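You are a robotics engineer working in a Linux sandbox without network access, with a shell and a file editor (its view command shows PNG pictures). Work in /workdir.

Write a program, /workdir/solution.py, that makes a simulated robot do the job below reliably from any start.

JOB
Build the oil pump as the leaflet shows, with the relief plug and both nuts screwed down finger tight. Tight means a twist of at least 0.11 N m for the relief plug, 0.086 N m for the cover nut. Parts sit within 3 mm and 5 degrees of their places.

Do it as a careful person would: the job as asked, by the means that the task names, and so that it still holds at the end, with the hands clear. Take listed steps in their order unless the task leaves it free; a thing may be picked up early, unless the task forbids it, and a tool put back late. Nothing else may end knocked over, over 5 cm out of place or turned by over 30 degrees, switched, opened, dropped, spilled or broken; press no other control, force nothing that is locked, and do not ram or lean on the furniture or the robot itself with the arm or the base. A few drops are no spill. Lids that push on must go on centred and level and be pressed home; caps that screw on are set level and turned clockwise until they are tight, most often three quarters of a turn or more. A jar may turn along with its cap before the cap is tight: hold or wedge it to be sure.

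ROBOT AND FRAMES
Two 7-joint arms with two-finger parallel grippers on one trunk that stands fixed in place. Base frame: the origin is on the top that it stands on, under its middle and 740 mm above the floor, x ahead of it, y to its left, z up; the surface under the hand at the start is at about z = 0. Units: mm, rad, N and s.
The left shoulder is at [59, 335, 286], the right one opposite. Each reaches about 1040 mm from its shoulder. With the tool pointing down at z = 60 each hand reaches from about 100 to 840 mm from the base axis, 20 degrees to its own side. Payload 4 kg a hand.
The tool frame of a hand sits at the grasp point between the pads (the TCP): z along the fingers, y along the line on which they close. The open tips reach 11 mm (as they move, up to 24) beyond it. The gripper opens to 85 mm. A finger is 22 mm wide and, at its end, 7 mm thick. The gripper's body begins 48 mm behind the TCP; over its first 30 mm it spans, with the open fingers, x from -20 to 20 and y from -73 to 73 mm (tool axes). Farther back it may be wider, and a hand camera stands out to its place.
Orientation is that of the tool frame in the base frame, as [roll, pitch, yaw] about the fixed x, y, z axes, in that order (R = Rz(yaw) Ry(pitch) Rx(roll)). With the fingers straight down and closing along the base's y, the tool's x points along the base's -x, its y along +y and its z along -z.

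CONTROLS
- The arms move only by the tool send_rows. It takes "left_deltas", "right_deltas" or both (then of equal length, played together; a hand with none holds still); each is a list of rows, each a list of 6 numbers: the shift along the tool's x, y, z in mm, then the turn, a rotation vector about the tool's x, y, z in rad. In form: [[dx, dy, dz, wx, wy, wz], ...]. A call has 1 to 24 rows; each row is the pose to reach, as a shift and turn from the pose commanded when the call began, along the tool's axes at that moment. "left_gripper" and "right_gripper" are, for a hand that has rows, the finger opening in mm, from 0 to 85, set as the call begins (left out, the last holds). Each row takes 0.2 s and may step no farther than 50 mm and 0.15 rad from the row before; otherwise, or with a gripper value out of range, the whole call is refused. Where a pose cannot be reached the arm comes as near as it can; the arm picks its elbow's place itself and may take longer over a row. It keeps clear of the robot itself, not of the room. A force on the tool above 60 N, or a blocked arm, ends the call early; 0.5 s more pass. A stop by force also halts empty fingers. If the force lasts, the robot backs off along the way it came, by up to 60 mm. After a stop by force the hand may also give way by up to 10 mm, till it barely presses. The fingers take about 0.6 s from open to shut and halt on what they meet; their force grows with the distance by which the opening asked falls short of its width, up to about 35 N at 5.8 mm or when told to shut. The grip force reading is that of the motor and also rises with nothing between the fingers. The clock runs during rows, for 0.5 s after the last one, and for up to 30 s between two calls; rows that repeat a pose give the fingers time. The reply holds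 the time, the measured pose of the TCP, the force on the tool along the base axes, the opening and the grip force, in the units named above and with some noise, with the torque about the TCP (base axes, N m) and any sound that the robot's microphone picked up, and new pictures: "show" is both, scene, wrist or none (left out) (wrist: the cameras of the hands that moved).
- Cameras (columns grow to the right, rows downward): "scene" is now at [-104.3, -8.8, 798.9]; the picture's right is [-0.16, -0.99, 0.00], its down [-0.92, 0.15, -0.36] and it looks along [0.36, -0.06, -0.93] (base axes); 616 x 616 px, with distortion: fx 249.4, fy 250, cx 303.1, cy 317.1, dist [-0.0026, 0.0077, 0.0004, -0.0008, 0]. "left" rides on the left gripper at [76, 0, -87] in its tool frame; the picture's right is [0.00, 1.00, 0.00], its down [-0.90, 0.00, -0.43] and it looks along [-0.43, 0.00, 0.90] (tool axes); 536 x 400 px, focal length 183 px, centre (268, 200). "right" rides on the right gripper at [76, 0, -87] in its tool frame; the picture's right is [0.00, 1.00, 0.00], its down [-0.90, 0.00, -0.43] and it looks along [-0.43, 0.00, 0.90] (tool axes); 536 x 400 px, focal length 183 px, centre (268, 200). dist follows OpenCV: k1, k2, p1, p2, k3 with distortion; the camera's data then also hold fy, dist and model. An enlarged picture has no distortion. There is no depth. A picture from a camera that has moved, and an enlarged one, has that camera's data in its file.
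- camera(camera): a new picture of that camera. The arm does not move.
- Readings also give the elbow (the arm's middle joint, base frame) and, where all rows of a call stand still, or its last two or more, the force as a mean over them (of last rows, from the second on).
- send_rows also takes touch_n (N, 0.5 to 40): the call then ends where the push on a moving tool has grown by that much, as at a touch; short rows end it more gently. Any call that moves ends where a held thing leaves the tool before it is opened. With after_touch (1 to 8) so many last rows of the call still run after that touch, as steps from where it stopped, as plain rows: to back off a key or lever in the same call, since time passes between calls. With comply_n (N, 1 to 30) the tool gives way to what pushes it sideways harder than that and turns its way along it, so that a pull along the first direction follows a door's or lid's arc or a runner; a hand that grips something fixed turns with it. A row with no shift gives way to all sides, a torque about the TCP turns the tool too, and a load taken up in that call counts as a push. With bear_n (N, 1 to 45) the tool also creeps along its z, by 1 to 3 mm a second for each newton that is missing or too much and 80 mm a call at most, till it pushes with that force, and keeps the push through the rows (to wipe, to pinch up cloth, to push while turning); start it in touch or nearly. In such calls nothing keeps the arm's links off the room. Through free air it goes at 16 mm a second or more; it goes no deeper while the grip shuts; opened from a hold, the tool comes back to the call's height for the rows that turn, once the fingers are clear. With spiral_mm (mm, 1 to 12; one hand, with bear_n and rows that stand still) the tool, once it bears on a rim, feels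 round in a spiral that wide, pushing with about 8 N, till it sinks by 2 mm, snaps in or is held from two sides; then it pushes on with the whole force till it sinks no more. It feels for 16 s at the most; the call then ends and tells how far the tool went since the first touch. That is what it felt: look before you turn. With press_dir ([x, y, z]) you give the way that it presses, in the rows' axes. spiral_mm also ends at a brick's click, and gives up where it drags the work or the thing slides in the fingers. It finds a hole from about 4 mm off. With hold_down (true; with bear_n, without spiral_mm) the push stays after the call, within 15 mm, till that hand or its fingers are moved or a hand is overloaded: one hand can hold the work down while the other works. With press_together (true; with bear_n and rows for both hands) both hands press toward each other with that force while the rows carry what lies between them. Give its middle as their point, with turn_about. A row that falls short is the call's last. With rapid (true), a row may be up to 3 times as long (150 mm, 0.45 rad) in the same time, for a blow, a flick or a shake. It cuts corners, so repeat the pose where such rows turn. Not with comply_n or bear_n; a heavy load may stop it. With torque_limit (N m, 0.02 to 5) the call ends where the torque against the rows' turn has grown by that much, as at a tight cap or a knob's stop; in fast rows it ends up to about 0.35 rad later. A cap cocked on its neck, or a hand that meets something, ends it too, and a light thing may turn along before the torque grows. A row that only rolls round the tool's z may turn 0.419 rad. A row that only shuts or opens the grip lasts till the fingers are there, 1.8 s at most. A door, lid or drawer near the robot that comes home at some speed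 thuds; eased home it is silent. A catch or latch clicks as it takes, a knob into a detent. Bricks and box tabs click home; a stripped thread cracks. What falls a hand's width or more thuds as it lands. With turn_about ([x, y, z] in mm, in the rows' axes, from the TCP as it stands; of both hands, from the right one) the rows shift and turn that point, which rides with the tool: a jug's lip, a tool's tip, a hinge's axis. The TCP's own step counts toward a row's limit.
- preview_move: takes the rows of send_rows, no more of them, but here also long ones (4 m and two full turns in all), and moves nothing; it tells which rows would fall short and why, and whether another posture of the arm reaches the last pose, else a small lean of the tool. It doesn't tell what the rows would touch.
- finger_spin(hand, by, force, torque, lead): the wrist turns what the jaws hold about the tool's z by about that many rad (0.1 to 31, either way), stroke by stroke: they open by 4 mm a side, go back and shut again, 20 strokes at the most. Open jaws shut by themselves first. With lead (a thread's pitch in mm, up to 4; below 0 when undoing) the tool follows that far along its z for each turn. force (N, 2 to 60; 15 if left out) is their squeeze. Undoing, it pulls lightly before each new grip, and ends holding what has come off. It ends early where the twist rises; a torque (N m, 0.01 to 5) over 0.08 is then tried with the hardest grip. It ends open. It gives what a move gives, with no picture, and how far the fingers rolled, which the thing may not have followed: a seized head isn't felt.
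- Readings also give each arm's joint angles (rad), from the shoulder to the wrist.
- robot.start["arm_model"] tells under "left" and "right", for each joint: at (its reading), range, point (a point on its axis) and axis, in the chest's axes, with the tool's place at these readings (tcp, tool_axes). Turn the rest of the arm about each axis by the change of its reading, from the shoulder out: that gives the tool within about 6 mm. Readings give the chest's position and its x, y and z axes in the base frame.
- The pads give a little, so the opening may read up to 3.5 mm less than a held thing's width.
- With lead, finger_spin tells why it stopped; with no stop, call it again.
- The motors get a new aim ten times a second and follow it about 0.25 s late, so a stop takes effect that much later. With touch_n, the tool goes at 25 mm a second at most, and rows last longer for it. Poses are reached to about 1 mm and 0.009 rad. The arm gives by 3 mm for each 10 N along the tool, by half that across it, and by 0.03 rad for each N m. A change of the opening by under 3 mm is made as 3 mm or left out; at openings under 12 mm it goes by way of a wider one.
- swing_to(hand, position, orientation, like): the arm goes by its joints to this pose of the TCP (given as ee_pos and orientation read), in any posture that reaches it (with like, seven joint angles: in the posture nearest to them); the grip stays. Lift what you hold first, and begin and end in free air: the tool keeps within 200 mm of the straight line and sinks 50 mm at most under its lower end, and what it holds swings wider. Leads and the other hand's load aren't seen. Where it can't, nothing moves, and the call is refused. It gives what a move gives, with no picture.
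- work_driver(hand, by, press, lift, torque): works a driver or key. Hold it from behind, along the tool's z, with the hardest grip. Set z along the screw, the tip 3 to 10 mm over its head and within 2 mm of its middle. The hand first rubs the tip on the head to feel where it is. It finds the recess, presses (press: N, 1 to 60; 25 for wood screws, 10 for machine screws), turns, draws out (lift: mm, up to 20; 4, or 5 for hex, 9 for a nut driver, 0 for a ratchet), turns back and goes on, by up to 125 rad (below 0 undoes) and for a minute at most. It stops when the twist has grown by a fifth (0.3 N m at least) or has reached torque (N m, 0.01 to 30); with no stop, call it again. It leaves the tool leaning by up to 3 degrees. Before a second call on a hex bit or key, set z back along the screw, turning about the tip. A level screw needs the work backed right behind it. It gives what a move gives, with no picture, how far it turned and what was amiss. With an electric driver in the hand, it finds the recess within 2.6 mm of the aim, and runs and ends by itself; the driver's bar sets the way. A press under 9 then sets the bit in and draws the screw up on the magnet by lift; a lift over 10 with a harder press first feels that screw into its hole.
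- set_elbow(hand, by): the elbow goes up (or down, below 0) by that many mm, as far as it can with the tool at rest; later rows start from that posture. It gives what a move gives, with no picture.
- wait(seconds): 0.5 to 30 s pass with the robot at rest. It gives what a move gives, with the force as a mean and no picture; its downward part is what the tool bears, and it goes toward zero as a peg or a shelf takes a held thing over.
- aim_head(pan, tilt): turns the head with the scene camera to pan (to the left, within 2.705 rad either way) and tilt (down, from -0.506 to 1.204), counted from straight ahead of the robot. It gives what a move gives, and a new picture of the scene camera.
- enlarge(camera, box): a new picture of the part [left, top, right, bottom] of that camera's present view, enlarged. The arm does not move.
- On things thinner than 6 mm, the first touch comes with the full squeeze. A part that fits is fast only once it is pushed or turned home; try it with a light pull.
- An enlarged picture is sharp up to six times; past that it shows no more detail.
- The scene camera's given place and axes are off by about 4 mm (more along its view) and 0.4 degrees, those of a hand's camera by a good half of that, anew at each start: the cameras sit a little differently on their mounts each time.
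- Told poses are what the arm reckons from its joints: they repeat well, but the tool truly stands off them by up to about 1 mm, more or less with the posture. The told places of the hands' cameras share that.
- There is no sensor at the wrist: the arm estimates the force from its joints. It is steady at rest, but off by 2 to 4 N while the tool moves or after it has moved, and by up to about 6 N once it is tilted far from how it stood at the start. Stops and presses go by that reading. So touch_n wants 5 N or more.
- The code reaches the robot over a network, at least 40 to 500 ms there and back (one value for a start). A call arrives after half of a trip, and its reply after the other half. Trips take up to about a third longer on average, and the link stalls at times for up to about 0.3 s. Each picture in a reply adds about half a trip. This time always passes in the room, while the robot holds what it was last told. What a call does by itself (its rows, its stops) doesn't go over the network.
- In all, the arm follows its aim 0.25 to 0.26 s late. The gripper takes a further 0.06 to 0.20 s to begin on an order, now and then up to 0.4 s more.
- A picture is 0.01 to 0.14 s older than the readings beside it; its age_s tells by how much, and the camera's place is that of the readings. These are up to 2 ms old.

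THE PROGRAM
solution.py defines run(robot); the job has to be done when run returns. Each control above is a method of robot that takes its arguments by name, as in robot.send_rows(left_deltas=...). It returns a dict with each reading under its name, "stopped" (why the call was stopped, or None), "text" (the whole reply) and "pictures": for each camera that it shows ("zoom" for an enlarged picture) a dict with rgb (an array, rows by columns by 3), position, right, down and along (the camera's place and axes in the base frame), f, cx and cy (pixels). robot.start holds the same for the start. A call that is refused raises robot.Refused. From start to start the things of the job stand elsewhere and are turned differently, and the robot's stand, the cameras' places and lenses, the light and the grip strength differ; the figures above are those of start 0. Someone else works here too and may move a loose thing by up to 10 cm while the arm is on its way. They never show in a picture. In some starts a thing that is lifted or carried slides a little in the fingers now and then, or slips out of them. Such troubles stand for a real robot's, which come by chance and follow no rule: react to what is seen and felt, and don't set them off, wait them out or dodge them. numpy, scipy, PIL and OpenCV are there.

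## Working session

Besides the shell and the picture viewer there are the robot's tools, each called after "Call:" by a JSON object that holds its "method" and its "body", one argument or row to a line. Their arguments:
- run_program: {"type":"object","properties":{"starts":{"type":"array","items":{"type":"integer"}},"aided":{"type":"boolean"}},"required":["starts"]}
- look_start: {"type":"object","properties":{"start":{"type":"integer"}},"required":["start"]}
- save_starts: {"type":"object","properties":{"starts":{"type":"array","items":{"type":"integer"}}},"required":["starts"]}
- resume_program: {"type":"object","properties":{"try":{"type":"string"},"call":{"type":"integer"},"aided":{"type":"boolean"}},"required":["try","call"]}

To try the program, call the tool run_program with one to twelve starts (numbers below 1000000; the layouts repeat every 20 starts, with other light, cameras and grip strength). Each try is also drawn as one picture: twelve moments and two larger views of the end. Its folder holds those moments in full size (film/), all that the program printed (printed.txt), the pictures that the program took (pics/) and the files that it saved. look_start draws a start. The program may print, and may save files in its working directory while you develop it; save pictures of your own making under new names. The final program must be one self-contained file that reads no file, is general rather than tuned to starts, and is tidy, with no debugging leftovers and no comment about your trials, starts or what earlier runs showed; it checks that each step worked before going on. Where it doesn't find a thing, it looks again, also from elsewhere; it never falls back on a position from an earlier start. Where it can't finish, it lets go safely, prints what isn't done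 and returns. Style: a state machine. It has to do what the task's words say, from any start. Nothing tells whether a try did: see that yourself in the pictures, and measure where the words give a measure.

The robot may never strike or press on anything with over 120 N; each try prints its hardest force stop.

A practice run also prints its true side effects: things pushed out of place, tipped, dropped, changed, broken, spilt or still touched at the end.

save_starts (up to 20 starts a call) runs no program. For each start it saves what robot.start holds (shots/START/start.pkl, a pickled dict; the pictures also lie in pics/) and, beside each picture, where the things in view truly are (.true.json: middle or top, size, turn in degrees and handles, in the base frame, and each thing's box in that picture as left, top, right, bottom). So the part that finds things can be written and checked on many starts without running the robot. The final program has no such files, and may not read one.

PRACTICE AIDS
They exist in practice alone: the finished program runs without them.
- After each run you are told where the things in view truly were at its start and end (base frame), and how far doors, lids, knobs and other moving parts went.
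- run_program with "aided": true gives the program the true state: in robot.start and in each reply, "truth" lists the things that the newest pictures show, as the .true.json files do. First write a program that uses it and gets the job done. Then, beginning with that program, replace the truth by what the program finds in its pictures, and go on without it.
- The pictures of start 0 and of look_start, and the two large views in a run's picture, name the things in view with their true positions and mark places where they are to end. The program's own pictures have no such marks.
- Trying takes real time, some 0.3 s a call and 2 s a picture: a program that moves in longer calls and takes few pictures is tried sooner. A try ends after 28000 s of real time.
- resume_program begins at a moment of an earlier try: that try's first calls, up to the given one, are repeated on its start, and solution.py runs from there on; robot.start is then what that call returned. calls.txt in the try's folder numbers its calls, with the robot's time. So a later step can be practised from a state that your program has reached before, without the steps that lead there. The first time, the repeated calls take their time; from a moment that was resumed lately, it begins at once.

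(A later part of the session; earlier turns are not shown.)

```bash
cd /workdir && cat src/45_gripper.py src/48_bench.py src/50_hand.py
```

```text
# ----------------------------------------------------------------------------- the gripper's shape

PAD_HALF, PAD_LENGTH = 11.0, 37.5
CAMERA_AT = (76, 0, -87)
UPPER_ARM, FOREARM, WRIST_BACK = 420.8, 314.4, 310.0


def tip_reach(opening):
    """How far the finger tips reach beyond the TCP at an opening."""
    return np.sqrt(57.5 ** 2 - (opening / 2 - 5.7) ** 2) - 33.0


def box_skin(spans, step):
    axes = [np.linspace(a, b, int(abs(b - a) / step) + 2) for a, b in spans]
    grid = np.stack(np.meshgrid(*axes, indexing="ij"), -1)
    skin = np.ones(grid.shape[:3], bool)
    skin[1:-1, 1:-1, 1:-1] = False
    return grid[skin]


def tube_skin(a, b, radius, step):
    side = unit(np.cross(b - a, [0.31, 0.93, 0.17]))
    ring = regular(int(TURN * radius / step) + 4) @ [side, np.cross(unit(b - a), side)] * radius
    return (np.linspace(a, b, int(np.linalg.norm(b - a) / step) + 2)[:, None] + ring).reshape(-1, 3)


@lru_cache(maxsize=None)
def gripper_pieces(opening):
    """The convex pieces of a hand in its tool frame, each as points on its skin and the gap that they need."""
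    half, tip = opening / 2, tip_reach(opening)
    finger = [(PAD_HALF, (0, 7), (-PAD_LENGTH, 0), 2.5, 0.0), (9, (7, 13), (-PAD_LENGTH, -4.5), 3.5, 0.0),
              (19, (0, 14), (-58, -38), 6, 1.0), (14, (13, 21), (-45, -30), 6, 1.0), (14, (14, 32), (-60, -41), 6, 1.0)]
    pieces = [(box_skin([(-x, x), side * (half + np.array(y)), tip + np.array(z)], step), gap)
              for side in (-1, 1) for x, y, z, step, gap in finger]
    return pieces + [(box_skin([(-20, 20), (-66, 66), (-78, min(tip - 57, -40))], 10), 3.0),
                     (box_skin([(40, 95), (-25, 25), (-113, -75)], 12), 5.0),
                     (box_skin([(-60, -37), (-25, 25), (-115, -75)], 12), 5.0),
                     (tube_skin(-75 * UP, -125 * UP, 41, 12), 5.0),
                     (tube_skin(-125 * UP, -185 * UP, 58, 20), 8.0),
                     (tube_skin(-185 * UP, -360 * UP, 50, 25), 10.0)]


@lru_cache(maxsize=None)
def finger_tips(width):
    """A few points on the finger tips, when they are opened just enough to pass over a thing of some width."""
    tip = box_skin([(-PAD_HALF, PAD_HALF), (width / 2 + 2.5, width / 2 + 9.5), (-15, 0)], 12) + UP * tip_reach(width)
    return np.r_[tip, tip * [1, -1, 1]]


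@lru_cache(maxsize=None)
def gripper_skin(opening):
    pieces = gripper_pieces(opening)
    return np.concatenate([p for p, _ in pieces]), np.concatenate([np.full(len(p), gap) for p, gap in pieces])


# ----------------------------------------------------------------------------- what is on the bench

TALLEST = 245.0  # no unknown thing on the bench is taken to be taller than this
CELL = 5.0
COLUMN = Shape([cylinder(50, 0, 340)], gap=20.0)
POST = Shape([cylinder(53, 0, 25), Prism(rectangle(38, 26), [(0, 1), (330, 1)])], gap=20.0)


class Bench:
    """The things that have been found, and a map of where the bare bench has been seen."""

    def __init__(self, shoulders):
        self.robot = [Body(POST, np.eye(4))] + [Body(COLUMN, pose(s * [1, 1, 0])) for s in shoulders]
        self.pump = self.leaflet = None
        self.holders, self.parts, self.seated = [], [], []
        self.cells = (lattice((700, 1000, 0), CELL) + [400, 0, 0]).reshape(281, 401, 3)
        self.bare = np.zeros(self.cells.shape[:2], bool)
        from_robot = [np.linalg.norm(self.cells - body.pose[:3, 3], axis=2) for body in self.robot]
        self.unknown = np.min(from_robot, axis=0) > 100

    def things(self, without=None):
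        bodies = (self.pump, self.leaflet, *self.holders, *self.parts, *self.seated)
        return [body for body in bodies if body and body is not without]

    def near(self, point, reach, without=None):
        return [body for body in self.things(without) if spread(body.middle, point) < body.shape.radius + reach]

    def accounts_for(self, point):
        """Whether a known part lies at a place."""
        return any(part.distance(np.r_[point[:2], part.lowest + 4][None])[0] < 4 for part in self.parts)

    def index(self, points):
        cells = np.clip(np.rint((points - self.cells[0, 0])[..., :2] / CELL), 0, np.array(self.bare.shape) - 1)
        return cells[..., 0].astype(int), cells[..., 1].astype(int)

    def take_in(self, view, least=0.0):
        """Updates the maps from a view. Unknown is what no view has shown as bare bench or as a known thing.

        Patches under least mm2 are taken for low things, which a hand passes over.
        """
        pixels = view.index(view.project(self.cells))
        shown = view.clear[pixels] & (np.linalg.norm(self.cells - view.eye, axis=2) < 1.9 * view.eye[2])
        self.bare[shown] = grown(grown(view.colours["bench"], -3), 3)[pixels][shown]
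        low = [piece for body in self.things(self.leaflet) for piece in body.pieces()]
        if self.leaflet:
            low.append(self.leaflet.pieces()[0] * [1, 1, 0])
        unknown = ~(self.bare & shown | grown(view.cover(low)[pixels] & shown, 3))
        _, labels, stats, _ = cv2.connectedComponentsWithStats(grown(grown(unknown, -2), 2).astype(np.uint8))
        self.unknown &= (labels > 0) & (stats[labels, cv2.CC_STAT_AREA] * CELL ** 2 > least)
        self.unknown = grown(grown(self.unknown, -2), 2)

    def distances(self, points, without=None, far=40.0, leeway=0.0):
        """Each point's distance from the bench top and from anything known, as far as it is under far.

        The robot's own body counts as farther off by the leeway.
        """
        least = np.minimum(points[:, 2], far)
        for body in self.things(without) + self.robot:
            doubt = 5.0 - leeway if body in self.robot else 5.0 * (body is self.leaflet)
            near = np.sum((points - body.middle) ** 2, axis=1) < (body.shape.radius + far) ** 2
            if near.any():
                least[near] = np.minimum(least[near], body.distance(points[near], far) - doubt)
        return least

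    def room(self, points, gaps, without=None, leeway=0.0):
        """The least free distance round some points, less the gaps that they need."""
        return float((self.distances(points, without, leeway=leeway) - gaps).min())

    def free_places(self, part):
        """Bare places for a part, with room for a hand over them and not behind the leaflet, as (cost, place)."""
        _, labels, stats, _ = cv2.connectedComponentsWithStats((~self.bare).astype(np.uint8))
        own = np.linalg.norm(self.cells - part.middle * [1, 1, 0], axis=2) < part.shape.radius + 25
        taken = (labels > 0) & (stats[labels, cv2.CC_STAT_AREA] > 3) & ~own
        clear = cv2.distanceTransform((~taken).astype(np.uint8), cv2.DIST_L2, 5) * CELL
        pump, radius = self.pump.middle, part.shape.radius
        for place, room in zip(self.cells[::8, ::8].reshape(-1, 3), clear[::8, ::8].ravel()):
            if room < radius + 20 or spread(place, pump) > 420 or place[0] <= 200:
                continue
            room = min(room, *[body.distance(place[None] + 5 * UP, 120)[0] for body in self.things(part)])
            behind = self.leaflet and self.leaflet.distance(np.linspace(place, pump)).min() < 30
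            if room > radius + 20 and self.distances(place[None] + 110 * UP, part, 80)[0] > 65 and not behind:
                yield 60 / (room - radius) + (spread(place, pump) + spread(place, part.middle)) / 400, place

    def hidden(self, points, eye, without=None):
        """Which points lie behind something known."""
        return np.any([body.hides(points, eye) for body in self.things(without) + self.robot], axis=0)

    def risk(self, points):
        """0 if none of some points lies where an unknown thing may stand; else 1 and the share of those that do."""
        inside = self.unknown[self.index(points)] & (points[:, 2] < TALLEST)
        return float(inside.any() + inside.mean())


# ----------------------------------------------------------------------------- arms

SPAN = (256.0, 708.0)  # the distances from shoulder to wrist that the elbow allows
TOUCH = 6.0  # the push that counts as a touch
BEARING = 10.0  # the push that a part is set into its seat with
FIRM = 25.0  # the push for a tight fit
GIVE = 0.3  # how far the arm gives under a push, in mm for each N
OVER_PARTS = 108.0  # the height at which an empty hand passes over any part


class Trouble(Exception):
    """Something did not go as planned."""


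def downward(yaw):
    """The tool's axes with the fingers down and the camera on the side that yaw points to."""
    return np.c_[level(yaw), -level(yaw + np.pi / 2), -UP]


def between(A, B, count, extra_roll=0.0):
    """Poses from A to B, without A: a straight line, the shortest lean and a roll about the tool's z."""
    lean = swing(A[:3, 2], B[:3, 2])
    roll = heading((rot(lean) @ A[:3, :3]).T @ B[:3, 0]) + extra_roll
    return [pose(A[:3, 3] + s * (B[:3, 3] - A[:3, 3]), rot(s * lean) @ A[:3, :3] @ rot(UP * s * roll))
            for s in np.arange(1, count + 1) / count]


def apart(A, B):
    """How long the way between two poses is, with a radian counted as 150 mm."""
    turn = np.arccos(np.clip((np.sum(A[:3, :3] * B[:3, :3]) - 1) / 2, -1, 1))
    return float(np.linalg.norm(A[:3, 3] - B[:3, 3]) + 150 * turn)


class Hand:
    """One arm with its gripper and camera. It keeps track of the pose that it was last told."""

    def __init__(self, robot, side):
        self.robot, self.side = robot, side
        self.outward = 1 if side == "left" else -1
        self.bias = np.zeros(3)  # how far its readings are off, against those of the hand that was calibrated first
        self.read(robot.start)
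        self.aim, self.opening = self.at, 85.0
        self.camera = Camera(robot, side)
        self.mount = pose(CAMERA_AT, self.at[:3, :3].T @ camera_pose(self.camera.lens)[:3, :3])
        self.calibrated = False
        self.load = None  # what it holds, as a body in the tool's frame
        model = robot.start["arm_model"][side]
        self.shoulder = np.array(robot.start["chest position"]) + model["point"][1]
        self.roll_sign = np.sign(np.array(model["axis"][6]) @ self.at[:3, 2])
        self.roll_zero = self.joints[6] + self.roll_sign * heading(np.array(model["axis"][5]) @ self.at[:3, :3])
        self.parking = pose([220, self.outward * 560, 430], downward(-self.outward * 0.9))

    def read(self, reply):
        self.reply = reply
        self.at = pose(reply[f"{self.side}_ee_pos"] - self.bias,
                       Rotation.from_euler("xyz", reply[f"{self.side}_orientation"]).as_matrix())
        self.width = reply[f"{self.side}_width"]
        self.joints = np.array(reply[f"{self.side}_joint angles"])
        self.elbow = np.array(reply[f"{self.side}_elbow"])

    @property
    def holding(self):
        return self.load is not None and self.width > 5

    @property
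    def held(self):
        """The load in the base frame."""
        return self.load.at(self.at @ self.load.pose)

    @property
    def wound_up(self):
        """Whether the shoulder's joints have wandered far from their middles, or the wrist is rolled the other way."""
        roll = self.posture(self.at)[3]
        return abs(self.joints[0]) > 2.0 or abs(self.joints[2]) > 1.7 or abs(self.joints[6] - roll) > 2

    def arm(self, T):
        """Where elbow and wrist are at a pose, with the elbow up."""
        wrist = T[:3, 3] - WRIST_BACK * T[:3, 2]
        span = np.linalg.norm(wrist - self.shoulder)
        line = (wrist - self.shoulder) / span
        along = (span ** 2 + UPPER_ARM ** 2 - FOREARM ** 2) / (2 * span)
        rise = np.sqrt(max(UPPER_ARM ** 2 - along ** 2, 1.0))
        return self.shoulder + along * line + rise * unit(UP - line * line[2]), wrist

    def posture(self, T):
        """With the elbow up: the distance from shoulder to wrist, and the wrist's swivel, bend and roll."""
        elbow, wrist = self.arm(T)
        line, forearm = wrist - self.shoulder, wrist - elbow
        hinge = cross(forearm, T[:3, 2])
        roll = wrap(self.roll_zero - self.roll_sign * heading(hinge @ T[:3, :3]))
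        return np.linalg.norm(line), angle_between(hinge, cross(UP, line)), angle_between(forearm, T[:3, 2]), roll

    def forearm_meets(self, body, T):
        """Whether the forearm may meet a tall body at a pose. The elbow may be off to either side."""
        elbow, wrist = self.arm(T)
        if not body or min(elbow[2], wrist[2]) > 2 * body.middle[2] + 100:
            return False
        elbows = [apply(about(wrist, swivel * unit(wrist - self.shoulder)), elbow) for swivel in (-0.6, 0.0, 0.6)]
        return body.distance(np.linspace(wrist, elbows, 10).reshape(-1, 3), 70).min() < 62

    def strain(self, T, any_roll=False):
        """0 for an easy pose, 1 at the limit of the arm's reach or of a joint."""
        span, swivel, bend, roll = self.posture(T)
        aside = spread(T[:3, 3] - WRIST_BACK * T[:3, 2], self.shoulder)
        return max(0.0, 1 - (span - SPAN[0]) / 60, 1 - (SPAN[1] - span) / 60, 1 - (aside - 130) / 60,
                   1 - (2.0 - swivel) / 0.6, 1 - (bend - 0.16) / 0.2, 1 - (1.97 - bend) / 0.2,
                   0.0 if any_roll else 1 - (2.92 - abs(roll)) / 0.3)

    def skin(self, T, opening=None):
        """Points on the hand and its load at a pose, with the gaps that they need."""
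        points, gaps = gripper_skin(round(self.opening if opening is None else opening))
        if self.load:
            held = apply(self.load.pose, self.load.shape.points[::3])
            points, gaps = np.concatenate([points, held]), np.r_[gaps, np.zeros(len(held))]
        return apply(T, points), gaps

    def outline(self):
        """The convex pieces of the whole arm, where it is now."""
        wrist = self.at[:3, 3] - WRIST_BACK * self.at[:3, 2]
        joints = [self.shoulder * [1, 1, 0], self.shoulder, self.elbow, wrist]
        return ([tube_skin(a - 30 * unit(b - a), b + 30 * unit(b - a), 54, 30) for a, b in zip(joints, joints[1:])]
                + [apply(self.at, points) for points, _ in gripper_pieces(round(self.width))])

    def path(self, A, B, stride=45.0):
        """The poses of the rows from A to B, rolling the way round that the wrist allows."""
        rolls = np.unwrap([self.posture(T)[3] for T in [A] + between(A, B, 4)])
        if A is self.aim:
            rolls += TURN * np.round((self.joints[6] - rolls[0]) / TURN)
        overwound = abs(rolls[-1]) > max(np.pi, abs(rolls[0]) + 0.1)
        extra = -self.roll_sign * TURN * np.round(rolls[-1] / TURN) if overwound else 0.0
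        turn = 20 * np.linalg.norm(rotvec(A[:3, :3].T @ between(A, B, 20, extra)[0][:3, :3]))
        return between(A, B, int(max(np.linalg.norm(B[:3, 3] - A[:3, 3]) / stride, turn / 0.135)) + 1, extra)

    def rows(self, poses):
        rows, turn = [], np.zeros(3)
        for step in inverse(self.aim) @ np.array(poses):
            short = rotvec(step[:3, :3])
            turn = min((short, short - TURN * unit(short)), key=lambda v: np.linalg.norm(v - turn))
            rows.append([float(v) for v in np.r_[step[:3, 3], turn]])
        return rows

    def send(self, poses, opening=None, **options):
        """One call. Returns why it ended early, or None."""
        options[f"{self.side}_deltas"] = self.rows(poses)
        if opening is not None:
            options[f"{self.side}_gripper"] = self.opening = float(np.clip(opening, 0, 85))
        self.read(self.robot.send_rows(**options))
        ended = self.reply["stopped"] or next((key for key in self.reply if "out of reach" in key), None)
        if ended and "left the tool" in ended:
            self.read(self.robot.wait(seconds=1.0))  # till the empty fingers have shut
        self.aim = self.at if ended or "bear_n" in options else poses[-1]
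        return ended

    def follow(self, poses, opening=None, rest=0, **options):
        """Goes through some poses, and rests for some rows. Returns why it ended early, or None."""
        poses = list(poses) + [poses[-1]] * rest
        size = int(np.ceil(len(poses) / np.ceil(len(poses) / 22)))
        for first in range(0, len(poses), size):
            ended = self.send(poses[first:first + size], opening, **options)
            if ended:
                return ended
        if rest and apart(self.aim, self.at) > 2.0:
            self.aim = self.at
        return None

    def move(self, T, stride=45.0, **options):
        return self.follow(self.path(self.aim, T, stride), **options)

    def bring(self, T, stride, **options):
        """Moves the load to a pose, but stops at a touch."""
        return self.move(T @ inverse(self.load.pose), stride, rest=2, touch_n=TOUCH, **options)

    def press(self, poses, force=BEARING, **options):
        """Goes through some poses while it bears downward, and then eases off."""
        self.send(poses, bear_n=force, press_dir=[float(v) for v in -self.aim[2, :3]], **options)
        self.send([shifted(self.aim, UP * GIVE * force)])
        self.aim = self.at

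    def spin(self, by, lead, torque=0.3):
        """Turns the load about the tool's axis. Returns why it ended early, or an empty text."""
        self.read(self.robot.finger_spin(hand=self.side, by=by, lead=lead, torque=torque))
        self.aim, self.opening = self.at, self.width
        return self.reply["stopped"] or ""

    def is_fast(self):
        """Whether the load holds against a light pull."""
        start = self.aim
        self.move(shifted(start, 4 * UP), 2, rest=1)
        fast = self.at[2, 3] - start[2, 3] < 1.8
        if fast:
            self.send([shifted(self.aim, -4 * UP)])
            self.aim = self.at
        return fast

    def set_fingers(self, opening):
        return self.send([self.aim], opening)

    def reaches(self, poses):
        """Whether the arm can go through these poses from where it is."""
        some = [poses[int(k)] for k in np.linspace(0, len(poses) - 1, min(len(poses), 24))]
        return "fall short" not in self.robot.preview_move(**{f"{self.side}_deltas": self.rows(some)})["text"]

    def swing_to(self, T):
        """Goes to a pose by the joints, ending with the elbow up."""
        wrist = T[:3, 3] - WRIST_BACK * T[:3, 2]
        _, _, bend, roll = self.posture(T)
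        like = [-self.outward * heading(wrist - self.shoulder), -0.1, 0.0, 1.5, 0.0, float(bend), float(roll)]
        angles = Rotation.from_matrix(T[:3, :3]).as_euler("xyz").tolist()
        self.read(self.robot.swing_to(hand=self.side, position=T[:3, 3].tolist(), orientation=angles, like=like))
        self.aim = self.at

    def leave_parking(self, point):
        """Swings a parked arm round toward a point. A straight way there would wind up its shoulder."""
        turn = self.outward * heading(point - self.shoulder)
        if apart(self.aim, self.parking) < 30 and turn < 0.45:
            toward = self.outward * max(turn, -1.0)
            with suppress(self.robot.Refused):
                self.swing_to(pose(self.shoulder * [1, 1, 0] + 480 * level(toward) + 400 * UP, downward(toward)))

    def look(self, point, radius):
        fingers = [apply(self.at, points) for points, _ in gripper_pieces(round(self.width))[:11]]
        view = self.camera.enlarge(self.at @ self.mount, point, radius, fingers)
        view.told[:3, 3] = apply(self.at, self.mount[:3, 3])
        return view


# ----------------------------------------------------------------------------- ways through the air

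def routes(hand, bench, goal, opening, margin=12.0):
    """Ways to a pose, the shortest first: up, across (maybe by way of an easy pose), and down."""
    start = hand.aim
    opening = max(opening, hand.opening)
    ends = [hand.skin(T, opening) for T in (start, goal)]
    strain = max(1.0, hand.strain(start) + 0.05)
    cramped = min((body.distance(points) - gaps).min() for body in bench.robot for points, gaps in ends)
    leeway = max(0.0, margin + 6 - cramped)  # it may come as near to the robot's body as it is at either end
    floor = 0.0 if hand.load else min(OVER_PARTS, max(points[:, 2].min() for points, _ in ends) - 1)
    stride = 32.0 if hand.load else 45.0
    legs = {}

    def leg(A, B, upright):
        """The poses of one straight leg and its risk; no poses if it can't be used."""
        if (id(A), id(B)) not in legs:
            poses, risk = [] if A is B else hand.path(A, B, stride), 0.0
            if any(hand.strain(T) > strain for T in poses):
                poses = None
            for T in [] if upright or not poses else between(A, poses[0], 1) + [
                    P for a, b in zip(poses, poses[1:]) for P in between(a, b, 2)] + [A]:
                points, gaps = hand.skin(T, opening)
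                risk = max(risk, bench.risk(points))
                if (points[:, 2].min() < floor or bench.room(points, gaps, leeway=leeway) < margin
                        or hand.forearm_meets(bench.leaflet, T)):
                    poses = None
                    break
            legs[id(A), id(B)] = poses, risk
        return legs[id(A), id(B)]

    rises, falls = ([T] + [shifted(T, UP * z) for z in (25, 50, 80, 120, 180, 250, 330)] for T in (start, goal))
    toward = heading(bench.pump.middle - hand.shoulder)
    hubs = [None] + [pose(hand.shoulder * [1, 1, 0] + 420 * level(toward + turn) + UP * z, downward(toward + turn))
                     for z in (170, 270, 370) for turn in (0, hand.outward * 0.7, hand.outward * 1.5)]
    ways = [[start, a] + [hub] * (hub is not None) + [b, goal] for a in rises for b in falls for hub in hubs]
    ways.sort(key=lambda way: sum(map(apart, way, way[1:])))
    for allowed in (max(bench.risk(points) for points, _ in ends), np.inf):
        for way in ways:
            poses = []
            for k in (0, len(way) - 2, *range(1, len(way) - 2)):
                part, risk = leg(way[k], way[k + 1], k in (0, len(way) - 2))
                if part is None or risk > allowed:
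                    break
                poses.append((k, part + part[-1:]))
            else:
                yield [T for _, part in sorted(poses, key=lambda entry: entry[0]) for T in part] or [goal]


def travel(hand, bench, goal, opening=None, then=()):
    """Takes a hand to a pose. False if there is no way there, or on through the poses of then."""
    opening = hand.opening if opening is None else opening
    hand.leave_parking(goal[:3, 3])
    for poses in itertools.islice(routes(hand, bench, goal, opening), 0, 12, 5):
        if hand.reaches(poses + list(then)):
            ended = hand.follow(poses, opening if opening < hand.opening else None, rest=3)
            if ended:
                raise Trouble(f"the {hand.side} hand was stopped on its way: {ended}")
            if opening > hand.opening:
                hand.set_fingers(opening)
            return True
    return False


def park(hand, bench):
    """Takes a hand out of the way, and its arm into the usual posture."""
    with suppress(Trouble):
        travel(hand, bench, hand.parking)
    if hand.at[2, 3] < 380:
        hand.move(at_height(hand.aim, 400))
    hand.swing_to(hand.parking)


def ball(point):
    """Points round a place, over the bench top."""
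    return point + lattice((8, 8, 8), 8) + UP * max(0.0, 9 - point[2])


def viewpoints(hand, bench, points, earlier=(), distance=135.0, without=None, slant=0.45):
    """Poses from which a hand's camera sees some points well and from another side than earlier, the best first."""
    point = points.mean(0)
    leans = [np.zeros(3)] + [size * level(k * TURN / 6) for size in (0.35, 0.7) for k in range(6)]
    sides = [unit(view.eye - point) for view in earlier]
    options = []
    aheads = (-45, 0, 50) if slant else (50, CAMERA_AT[0])
    for lean, yaw, ahead, farther in itertools.product(leans, np.arange(12) * TURN / 12, aheads, (0, 60, 150)):
        axes = rot(lean) @ downward(yaw)
        T = pose(point - axes @ [ahead, 0, distance + farther], axes)
        side = unit(apply(T, hand.mount[:3, 3]) - point)
        sameness = sum(max(0.0, 0.65 - angle_between(side, other)) for other in sides)
        cost = (5 * sameness + 1.5 * abs(angle_between(side, UP) - slant) + 1.2 * np.linalg.norm(lean) + farther / 150
                + apart(hand.aim, T) / 900)
        options.append((cost, T))

    def judge(T):
        skin, gaps = hand.skin(T, 85)
        if (hand.strain(T) >= 1 or skin[:, 2].min() < OVER_PARTS or bench.room(skin, gaps) < 14
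                or hand.forearm_meets(bench.leaflet, T)):
            return None
        hidden = bench.hidden(points, apply(T, hand.mount[:3, 3]), without)
        return 0.5 * hand.strain(T) + 4 * hidden.mean() + 12 * bench.risk(skin), T

    return cheapest_first(options, judge, 200)
```

```bash
cd /workdir && cat src/60_plan.py src/65_close.py
```

```text
# ----------------------------------------------------------------------------- the steps of the job

@dataclass(frozen=True)
class Step:
    """A part and its seat. The heights are those of the part's foot."""
    kind: Kind
    at: tuple  # in the pump's frame
    entry: float  # where it first fits something closely
    inside: float  # under this it is past all that can catch it
    let_go: float  # the fingers have to follow it this far
    home: float
    rim: float  # the level that the finger tips have to stay over
    lead: float = 0.0  # the pitch of its thread
    torque: float = 0.0  # the twist that it is tightened with, in N m

    @property
    def hover(self):
        """Where it is lined up."""
        return max(self.entry, BODY_TOP) + 7

    def entered(self, part, pump):
        """Whether a part sits in the mouth of its seat or deeper."""
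        foot = apply(inverse(pump.pose), part.pose[:3, 3])
        return spread(foot, self.at) < 2 and self.home - 2 < foot[2] < self.entry + 1


STEPS = (Step(DRIVE, DRIVE_AT, 44, 27, 20, 18, BODY_TOP + 2),
         Step(IDLER, IDLER_AT, BODY_TOP, 50, 45, 32, BODY_TOP),
         Step(PLUNGER, TOWER_AT, TOWER_TOP, 66.1, 65.6, 18, TOWER_TOP),
         Step(SPRING, TOWER_AT, TOWER_TOP, 66, 62, 38, TOWER_TOP),
         Step(PLUG, TOWER_AT, TOWER_TOP, 78, 71.6, 71.6, TOWER_TOP + 1, lead=1.5, torque=0.19),
         Step(COVER, (0, 0), 104, 65, BODY_TOP, BODY_TOP, BODY_TOP + 9),
         *[Step(NUT, at, STUD_TOP, 72, 65, 65, 66.7, lead=1.25, torque=0.15) for at in STUDS_AT])


def seat_poses(step, bench):
    """The poses that a part may have when it is home."""
    turns = np.arange(24) * TURN / 24
    if step.kind is COVER:
        turns = [0.0]
    elif step.kind is IDLER:
        drive = next(part for part in bench.seated if part.shape is DRIVE)
        turns = PITCH * (np.arange(10) + 0.5) - heading((inverse(bench.pump.pose) @ drive.pose)[:3, 0])
    return [bench.pump.pose @ pose([*step.at, step.home], rot(UP * turn)) for turn in turns]


# ----------------------------------------------------------------------------- grips

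@dataclass(frozen=True)
class Handle:
    """A stretch of a part's axis where the pads can hold it, closing from count directions."""
    low: float
    high: float
    width: float
    count: int
    first: float = 0.0
    at: tuple = (0, 0)
    firm: bool = True


HANDLES = {DRIVE: [Handle(40, 72, 12, 24)],
           IDLER: [Handle(0, 25, 38.4, 10, PITCH / 2)],
           PLUNGER: [Handle(1, 20, 14, 24)],
           SPRING: [Handle(0, 32, 13, 24)],
           PLUG: [Handle(8.7, 19.5, 22, 6, TURN / 12), Handle(8.7, 19.5, 25.4, 6, firm=False),
                  Handle(0, 8.7, 16, 12, firm=False)],
           COVER: [Handle(8, 28, 26, 24, at=DRIVE_AT), Handle(0, 8, 80.2, 2, TURN / 4, firm=False)],
           NUT: [Handle(1.7, 12, 13.1, 6, TURN / 12), Handle(0, 12, 16.8, 12, firm=False)]}
RIGHTS_ITSELF = {NUT: 0.62, PLUG: 0.18, IDLER: 0.2, COVER: 1.2}  # let go at this tilt, a part comes to stand
FALLS_OVER = {NUT: 0.53, PLUG: 0.3}  # how far beyond level it may be turned head down, and still come to lie
STEEPEST = 1.06  # the most that the tool leans from the vertical


@dataclass(eq=False)
class Grip:
    tool: np.ndarray  # the tool's pose in the part's frame
    width: float
    cost: float
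    axial: bool  # on the part's axis and on its flats, as is needed to screw it in

    @cached_property
    def corners(self):
        """The corners of the finger tips in the part's frame."""
        return apply(self.tool, np.c_[rectangle(PAD_HALF, self.width / 2 + 7), np.full(4, tip_reach(self.width))])


@lru_cache(maxsize=None)
def pad_places(handle, lean):
    """Where the middle of a handle may lie on the pads, as (aside, depth, cost). Much of it should be covered."""
    along = np.linspace(-0.5, 0.5, 61) * (handle.high - handle.low)
    places = []
    for aside, depth in itertools.product(np.arange(-4, 5) * 3.5, np.arange(-7, 16.1, 1.5)):
        x, z = aside - along * np.sin(lean), depth + along * np.cos(lean)
        on_pad = (abs(x) < PAD_HALF - 1.5) & (z > 1.0) & (z < PAD_LENGTH - 2)
        covered = np.ptp(along) * on_pad.mean()
        if covered > 4.2 and z[on_pad].mean() > 2.5 and (handle.width < 30 or not aside):
            shallow = 1.5 * np.exp(-z[on_pad].mean() / 3)
            places.append((aside, depth, 8 / min(covered, 16) + shallow + 0.5 * abs(np.sin(lean)) + abs(aside) / 12))
    return places


def grips(part):
    """The ways to hold a part as it lies, with the fingers closing about level and pointing down enough."""
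    up, lowest = part.pose[2, :3], part.lowest - part.pose[2, 3]
    for handle in HANDLES[part.shape]:
        middle = np.r_[handle.at, (handle.low + handle.high) / 2]
        turns = handle.first + np.arange(handle.count) * TURN / handle.count
        slopes = [abs(level(turn) @ up) for turn in turns]
        for (turn, slope), lean in itertools.product(zip(turns, slopes), np.arange(-11, 13) * TURN / 24):
            axes = rot(level(turn) * -lean) @ downward(turn + np.pi / 2)
            if slope > (0.45 if abs(up[2]) > 0.87 else min(slopes) + 0.1) or axes[:, 2] @ up > -np.cos(STEEPEST):
                continue
            for aside, depth, cost in pad_places(handle, lean):
                place = middle - axes @ [aside, 0, tip_reach(handle.width) - depth]
                grip = Grip(pose(place, axes), handle.width, cost + 0.3 * (not handle.firm),
                            handle.firm and not lean and not aside)
                if (grip.corners @ up).min() > lowest + 1.2:
                    yield grip


# ----------------------------------------------------------------------------- planning one move of a part

HOVER = 45.0  # how far back along its fingers a hand waits and looks before it takes a part
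RELEASE = 8.0  # how much the fingers open to let go


@dataclass(eq=False)
class Plan:
    """A hand takes a part with a grip and brings it to a target: its seat, or a better place on the bench."""
    hand: Hand
    part: Body
    grip: Grip
    opening: float
    targets: Iterator  # of (cost, pose), the best first
    seats: bool

    @property
    def grasp(self):
        return self.part.pose @ self.grip.tool


def backed(T, distance):
    return T @ pose([0, 0, -distance])


def finger_room(bench, T, openings, without=None):
    """The least room round an empty hand at a pose with some openings."""
    skins = [gripper_skin(round(opening)) for opening in openings]
    return min(bench.room(apply(T, points), gaps, without) for points, gaps in skins)


def pose_cost(hand, bench, T, opening, room):
    """What speaks against working at a pose: the arm's strain, little room, unknown things."""
    hover = backed(T, HOVER)
    strain = max(map(hand.strain, (T, hover, at_height(hover, max(hover[2, 3], OVER_PARTS + 50)))))
    if strain >= 1 or room < 1.0 or any(hand.forearm_meets(bench.leaflet, P) for P in (T, hover)):
        return None
    return 1.5 * strain ** 2 + 2.0 / room + 12 * bench.risk(hand.skin(T, opening)[0])


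def grasp_cost(hand, bench, part, grip):
    """The cost of taking a part with a grip and the opening to come with, or None."""
    T = part.pose @ grip.tool
    pads = lattice((PAD_HALF, 0, 12), 2) + UP * (tip_reach(grip.width) - 11)
    faces = np.concatenate([pads + [0, side * (grip.width / 2 + 1), 0] for side in (-1, 1)])
    if hand.strain(T) >= 1 or part.shape.contains(apply(grip.tool, faces)).any():
        return None
    options = []
    for slack in (7.0, 4.5, 2.5):
        opening = min(grip.width + 2 * slack, 85.0)
        room = finger_room(bench, T, (opening, grip.width), part)
        if room >= 1.0:
            points, gaps = hand.skin(T, opening)
            room = min(room, 2 * (part.distance(points) - gaps).min(),
                       *[finger_room(bench, backed(T, back), [opening], part) for back in (15, HOVER)])
            cost = pose_cost(hand, bench, T, opening, room)
            if cost is not None:
                options.append((cost + 3.0 / slack, opening))
                if room > 4:
                    break
    if not options:
        return None
    cost, opening = min(options)
    eye = apply(backed(T, HOVER), hand.mount[:3, 3])
    return cost + bench.hidden(apply(part.pose, part.shape.points[::12]), eye, part).mean(), opening


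def good_targets(hand, bench, part, grip, targets):
    """Of some (cost, target, pose when let go) for a part in a grip, yields (cost, target) for the usable ones."""
    roll = hand.posture(part.pose @ grip.tool)[3]
    opening = grip.width + RELEASE

    def judge(option):
        target, T = option
        room = min(finger_room(bench, T, (opening, grip.width), part),
                   finger_room(bench, backed(T, HOVER), [opening], part))
        cost = pose_cost(hand, bench, T, opening, room)
        return None if cost is None else (cost, target)

    options = [(cost + hand.strain(T) ** 2 + 0.1 * abs(hand.posture(T)[3] - roll), (target, T))
               for cost, target, letting_go in targets for T in [letting_go @ grip.tool] if hand.strain(T) < 1]
    return cheapest_first(options, judge, 3)


def plans(hands, bench, part, seats, usable, targets):
    """Plans for a part, the best first. usable gives a further cost for a grip or None, targets the places to try."""
    costs = [(grip.cost + cost, grip) for grip in grips(part) for cost in [usable(grip)] if cost is not None]
    points = [apply(part.pose @ grip.tool, finger_tips(grip.width)) for _, grip in costs]
    rooms = bench.distances(np.concatenate(points), part, 5.0).reshape(len(costs), -1).min(1) if costs else []
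    options = [(cost + 2 * (1 + part.pose[2, :3] @ grip.tool[:3, 2]) + rank, (hand, grip))
               for (cost, grip), room in zip(costs, rooms) if room >= 1.0 for hand, rank in hands]

    def judge(option):
        hand, grip = option
        grasp = grasp_cost(hand, bench, part, grip)
        places = grasp and good_targets(hand, bench, part, grip, targets(hand, grip))
        first = places and next(places, None)
        if not first:
            return None
        return grasp[0] + first[0], Plan(hand, part, grip, grasp[1], itertools.chain([first], places), seats)

    return cheapest_first(options, judge)


def turning_room(hand, bench, T):
    """How far a hand can turn a screw from a pose, till its wrist is at its end or its camera at the robot's body."""
    turns = np.arange(0, 4.6, 0.1)
    camera = apply(T, np.c_[CAMERA_AT[0] * np.c_[np.cos(turns), np.sin(turns)], np.full(len(turns), CAMERA_AT[2])])
    blocked = np.min([body.distance(camera, 100) for body in bench.robot], axis=0) < 75
    return min(2.92 - hand.roll_sign * hand.posture(T)[3], turns[-1], *turns[blocked])


def seating_plans(hands, bench, part, step):
    """Plans that bring a part straight to its seat."""
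    homes = [(0.0, home, at_height(home, step.let_go)) for home in seat_poses(step, bench)]

    def usable(grip):
        lean = np.arccos(np.clip(-grip.tool[2, 2], -1, 1))
        if lean > 0.8 or step.lead and not grip.axial or grip.corners[:, 2].min() + step.let_go < step.rim + 1.0:
            return None
        return 1.5 * lean

    def targets(hand, grip):
        """For a thread, those that leave the wrist the most room to turn."""
        rooms = [turning_room(hand, bench, T @ grip.tool) if step.lead else 0.0 for _, _, T in homes]
        return [entry for entry, room in zip(homes, rooms) if room > max(rooms) - 0.6]

    return plans(hands, bench, part, True, usable, targets)


def ease_of_taking(hands, bench, place, turn=None):
    """The least strain with which one of some hands can take a part that stands at a place.

    With turn, the part lies there with its head that way, and is to be taken at the steepest slant.
    """
    if turn is None:
        return min(hand.strain(pose(place + 40 * UP, downward(0)), any_roll=True) for hand in hands)
    T = pose(place + 30 * UP + 20 * level(turn), rot(STEEPEST * level(turn + np.pi / 2)) @ downward(turn + np.pi))
    poses = (T, backed(T, HOVER), at_height(backed(T, HOVER), OVER_PARTS + 50))
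    strain = min(max(hand.strain(P) + hand.forearm_meets(bench.leaflet, P) for P in poses) for hand in hands)
    if strain >= 1 or bench.risk(apply(T, gripper_skin(40)[0])) or min(finger_room(bench, P, [40]) for P in poses) < 5:
        return np.inf
    return strain


def staging_plans(hands, bench, part, seaters, lying):
    """Plans that stand or lay a part on a bare place within easy reach of a hand that can seat it."""
    kind = part.shape

    @lru_cache(maxsize=None)
    def ease(place, hour=None):
        return ease_of_taking(seaters, bench, np.array(place), None if hour is None else hour * TURN / 12)

    places = sorted((cost + 3 * ease(tuple(place)), tuple(place)) for cost, place in bench.free_places(part))

    @lru_cache(maxsize=None)
    def places_for(hand):
        """A few good places within a hand's reach, well apart."""
        chosen = []
        for cost, place in places:
            if (len(chosen) < 6 and 200 < spread(place, hand.shoulder) < 680
                    and all(spread(place, other) > 60 for _, other in chosen)
                    and any(ease(place, hour) < 0.9 for hour in (range(12) if lying else [None]))):
                chosen.append((cost, place))
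        return chosen

    def leaned(grip):
        """The cost of letting go of the part, and its rotation then if the fingers close along y."""
        axes = grip.tool[:3, :3]
        lean = np.arctan2(axes[2, 0], -axes[2, 2])
        lean = wrap(lean, np.pi) if kind.two_ended else lean
        for daring in np.linspace(0, 1, 4):
            tilt = np.pi / 2 + daring * FALLS_OVER.get(kind, 0.0) if lying else daring * RIGHTS_ITSELF.get(kind, 0.0)
            tool_lean = lean - np.sign(lean) * tilt
            rotation = downward(0) @ rot([0, tool_lean, 0]) @ axes.T
            clear = (grip.corners @ rotation[2]).min() - (kind.corners @ rotation[2]).min()
            if abs(tool_lean) < STEEPEST and clear > 1.2 and (abs(lean) > 0.5 or not lying):
                return 2 * (1 - np.cos(tool_lean)) + 0.5 * daring, rotation
        return None, None

    def targets(hand, grip):
        rotation = leaned(grip)[1]
        for cost, place in places_for(hand):
            for turn in yaws(12):
                T = resting(kind, turn @ rotation, np.array(place)).pose
                later = ease(place, round(heading(T[:3, 2]) * 12 / TURN) % 12 if lying else None)
                as_it_lies = lying and spread(place, part.middle) < 50 and abs(T[:3, 2] @ part.axis) > 0.9
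                if later < 0.9 and not as_it_lies:
                    yield cost + 3 * later ** 2, T, T

    return plans(hands, bench, part, False, lambda grip: leaned(grip)[0], targets)


def plans_for(hands, seaters, bench, part, step, put_downs):
    """Plans for the next move of a part, as (cost, plan): to its seat if that is easy, else to a better place.

    The more often it has just been put down, the less is to be gained by another place.
    """
    def source(least, later, planner, *arguments):
        """Plans cost at least so much, so they aren't worked out while there are cheaper ones."""
        yield least, None
        for cost, plan in itertools.islice(planner(*arguments), 300):
            yield cost + later, plan

    sources = (source(0.0, 0.0, seating_plans, [entry for entry in hands if entry[0] in seaters], bench, part, step),
               source(6.5 + 6 * put_downs, 2.5 + 6 * put_downs, staging_plans, hands, bench, part, seaters, False),
               source(15.0 + 9 * put_downs, 11.0 + 9 * put_downs, staging_plans, hands, bench, part, seaters, True))
    if step.lead and step.entered(part, bench.pump):  # it may have to be turned
        sources = sources[:1]
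    return (entry for entry in heapq.merge(*sources, key=lambda entry: entry[0]) if entry[1])


def drags(hands, bench, part):
    """Ways to draw a cornered part into the open with the edge of the shut finger tips, the best first.

    Each is (cost, (hand, the tool's pose on top of the part, the way to go)).
    """
    corners = apply(part.pose, part.shape.corners)
    foot, top = (np.r_[part.middle[:2], z] for z in (corners[:, 2].min(), corners[:, 2].max()))
    upper = corners[corners[:, 2] > part.middle[2]]
    options = []
    for turn, length in itertools.product(np.arange(24) * TURN / 24, (20, 35)):
        way = length * level(turn)
        if min(bench.distances(upper + s * way, part).min() for s in (0.25, 0.5, 1)) < 0.5:
            continue
        room = bench.distances(np.array([top + way + 25 * UP]), part)[0]
        falls = bench.distances(np.array([foot + way + 8 * level(turn) - 2 * UP]), part)[0] > 0
        for lean, aside, ahead, side in itertools.product((0.3, 0.5, 0.7), (-8, -4, 0, 4, 8), (0, 3), (-1, 1)):
            axes = rot(lean * level(turn + np.pi / 2)) @ downward(turn + side * np.pi / 2)
            T = pose(top + ahead * level(turn) - axes @ [aside, 7 * side, tip_reach(0)], axes)
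            cost = 100 / max(room, 1) + 2 * falls + lean + abs(aside) / 6 + ahead / 6
            options += [(cost, (hand, T, way)) for hand in hands]

    def judge(option):
        hand, T, way = option
        costs = []
        for P in (T, backed(T, 20), shifted(T, way / 2), shifted(T, way)):
            costs.append(pose_cost(hand, bench, P, 0, finger_room(bench, P, [0], part)))
            if costs[-1] is None:
                return None
        return max(costs), option

    return cheapest_first(options, judge)


# ----------------------------------------------------------------------------- measuring at close range

CAMERA_DOUBT = (2, 2, 3, 0.004, 0.004, 0.004)
HEAD_DOUBT = (4, 4, 6, 0.007, 0.007, 0.007)
NEARLY_FIXED = (1.2, 1.2, 0.01, 1e-4, 1e-4, 0.006)
RESTING = (3, 3, 0.3, 0.01, 0.01, 0.15)
GRIPPED = (0.5, 0.2, 1.0, 0.004, 0.02, 0.02)  # in the tool's axes
SLID = (0.9, 0.3, 5, 0.005, 0.2, 0.1)  # with z along the way that its weight pulls it
SEATED = (0.5, 0.5, 3, 0.01, 0.01, 0.2)


def calibrate(pump, views):
    """The pump as some views of one hand's camera show it. Corrects that camera's place on its mount."""
    camera, results = views[0].camera, []
    turns = [rot(UP * turn) @ pump.pose[:3, :3] for turn in (-0.025, 0, 0.025)]
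    for offset in lattice((5, 5, 0), 5):
        camera.correction = pose(offset)
        found = search(PUMP, turns, pump.middle * [1, 1, 0], lattice((30, 30, 0), 2), views, 3.0, keep=1)[0]
        for reaches in ((8, 6, 4), (4, 3, 2, 1), (1, 0.6, 0.5)):
            found = fit(found, views, reaches, FLAT, camera_doubt=CAMERA_DOUBT)
        results.append((support(found, views), found, camera.correction))
    _, pump, camera.correction = max(results, key=lambda entry: entry[0])
    return pump


def find_in_hand(hand, view, others):
    """The load as a view shows it, where it was gripped or else slid along the pads, as (support, body)."""
    held, pads = hand.held, hand.at @ pose(UP * (tip_reach(hand.width) - 8))
    firm = best_fit([held], [view], (1.2, 0.8, 0.6), GRIPPED, others, pads)
    pads = pads @ pose(rotation=rot([0, np.arctan2(-pads[2, 0], -pads[2, 2]), 0]))
    slides = itertools.product(range(-6, 16, 3), (-0.4, -0.2, 0, 0.2, 0.4))
    guesses = [held.at(pads @ pose(UP * way, rot([0, turn, 0])) @ inverse(pads) @ held.pose) for way, turn in slides]
    slid = best_fit(guesses, [view], CLOSE, SLID, others, pads)
    return slid if slid[0] > firm[0] + 0.08 else firm


def find_in_seat(step, home, views, others):
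    """A part at or over its seat, as (support, body)."""
    kind = step.kind
    turns = yaws(8, kind.period) if kind.period and kind is not COVER else [np.eye(3)]
    heights = np.arange(0, step.entry - step.home + 3, 1.5)[:, None] * UP
    guesses = search(kind, [home[:3, :3] @ turn for turn in turns], home[:3, 3], heights, views, 1.0, others,
                     keep=3, colour=kind.colour)
    return best_fit([Body(kind, home)] + guesses, views, (1.5, 1.0, 0.8, 0.6), SEATED, others)
```

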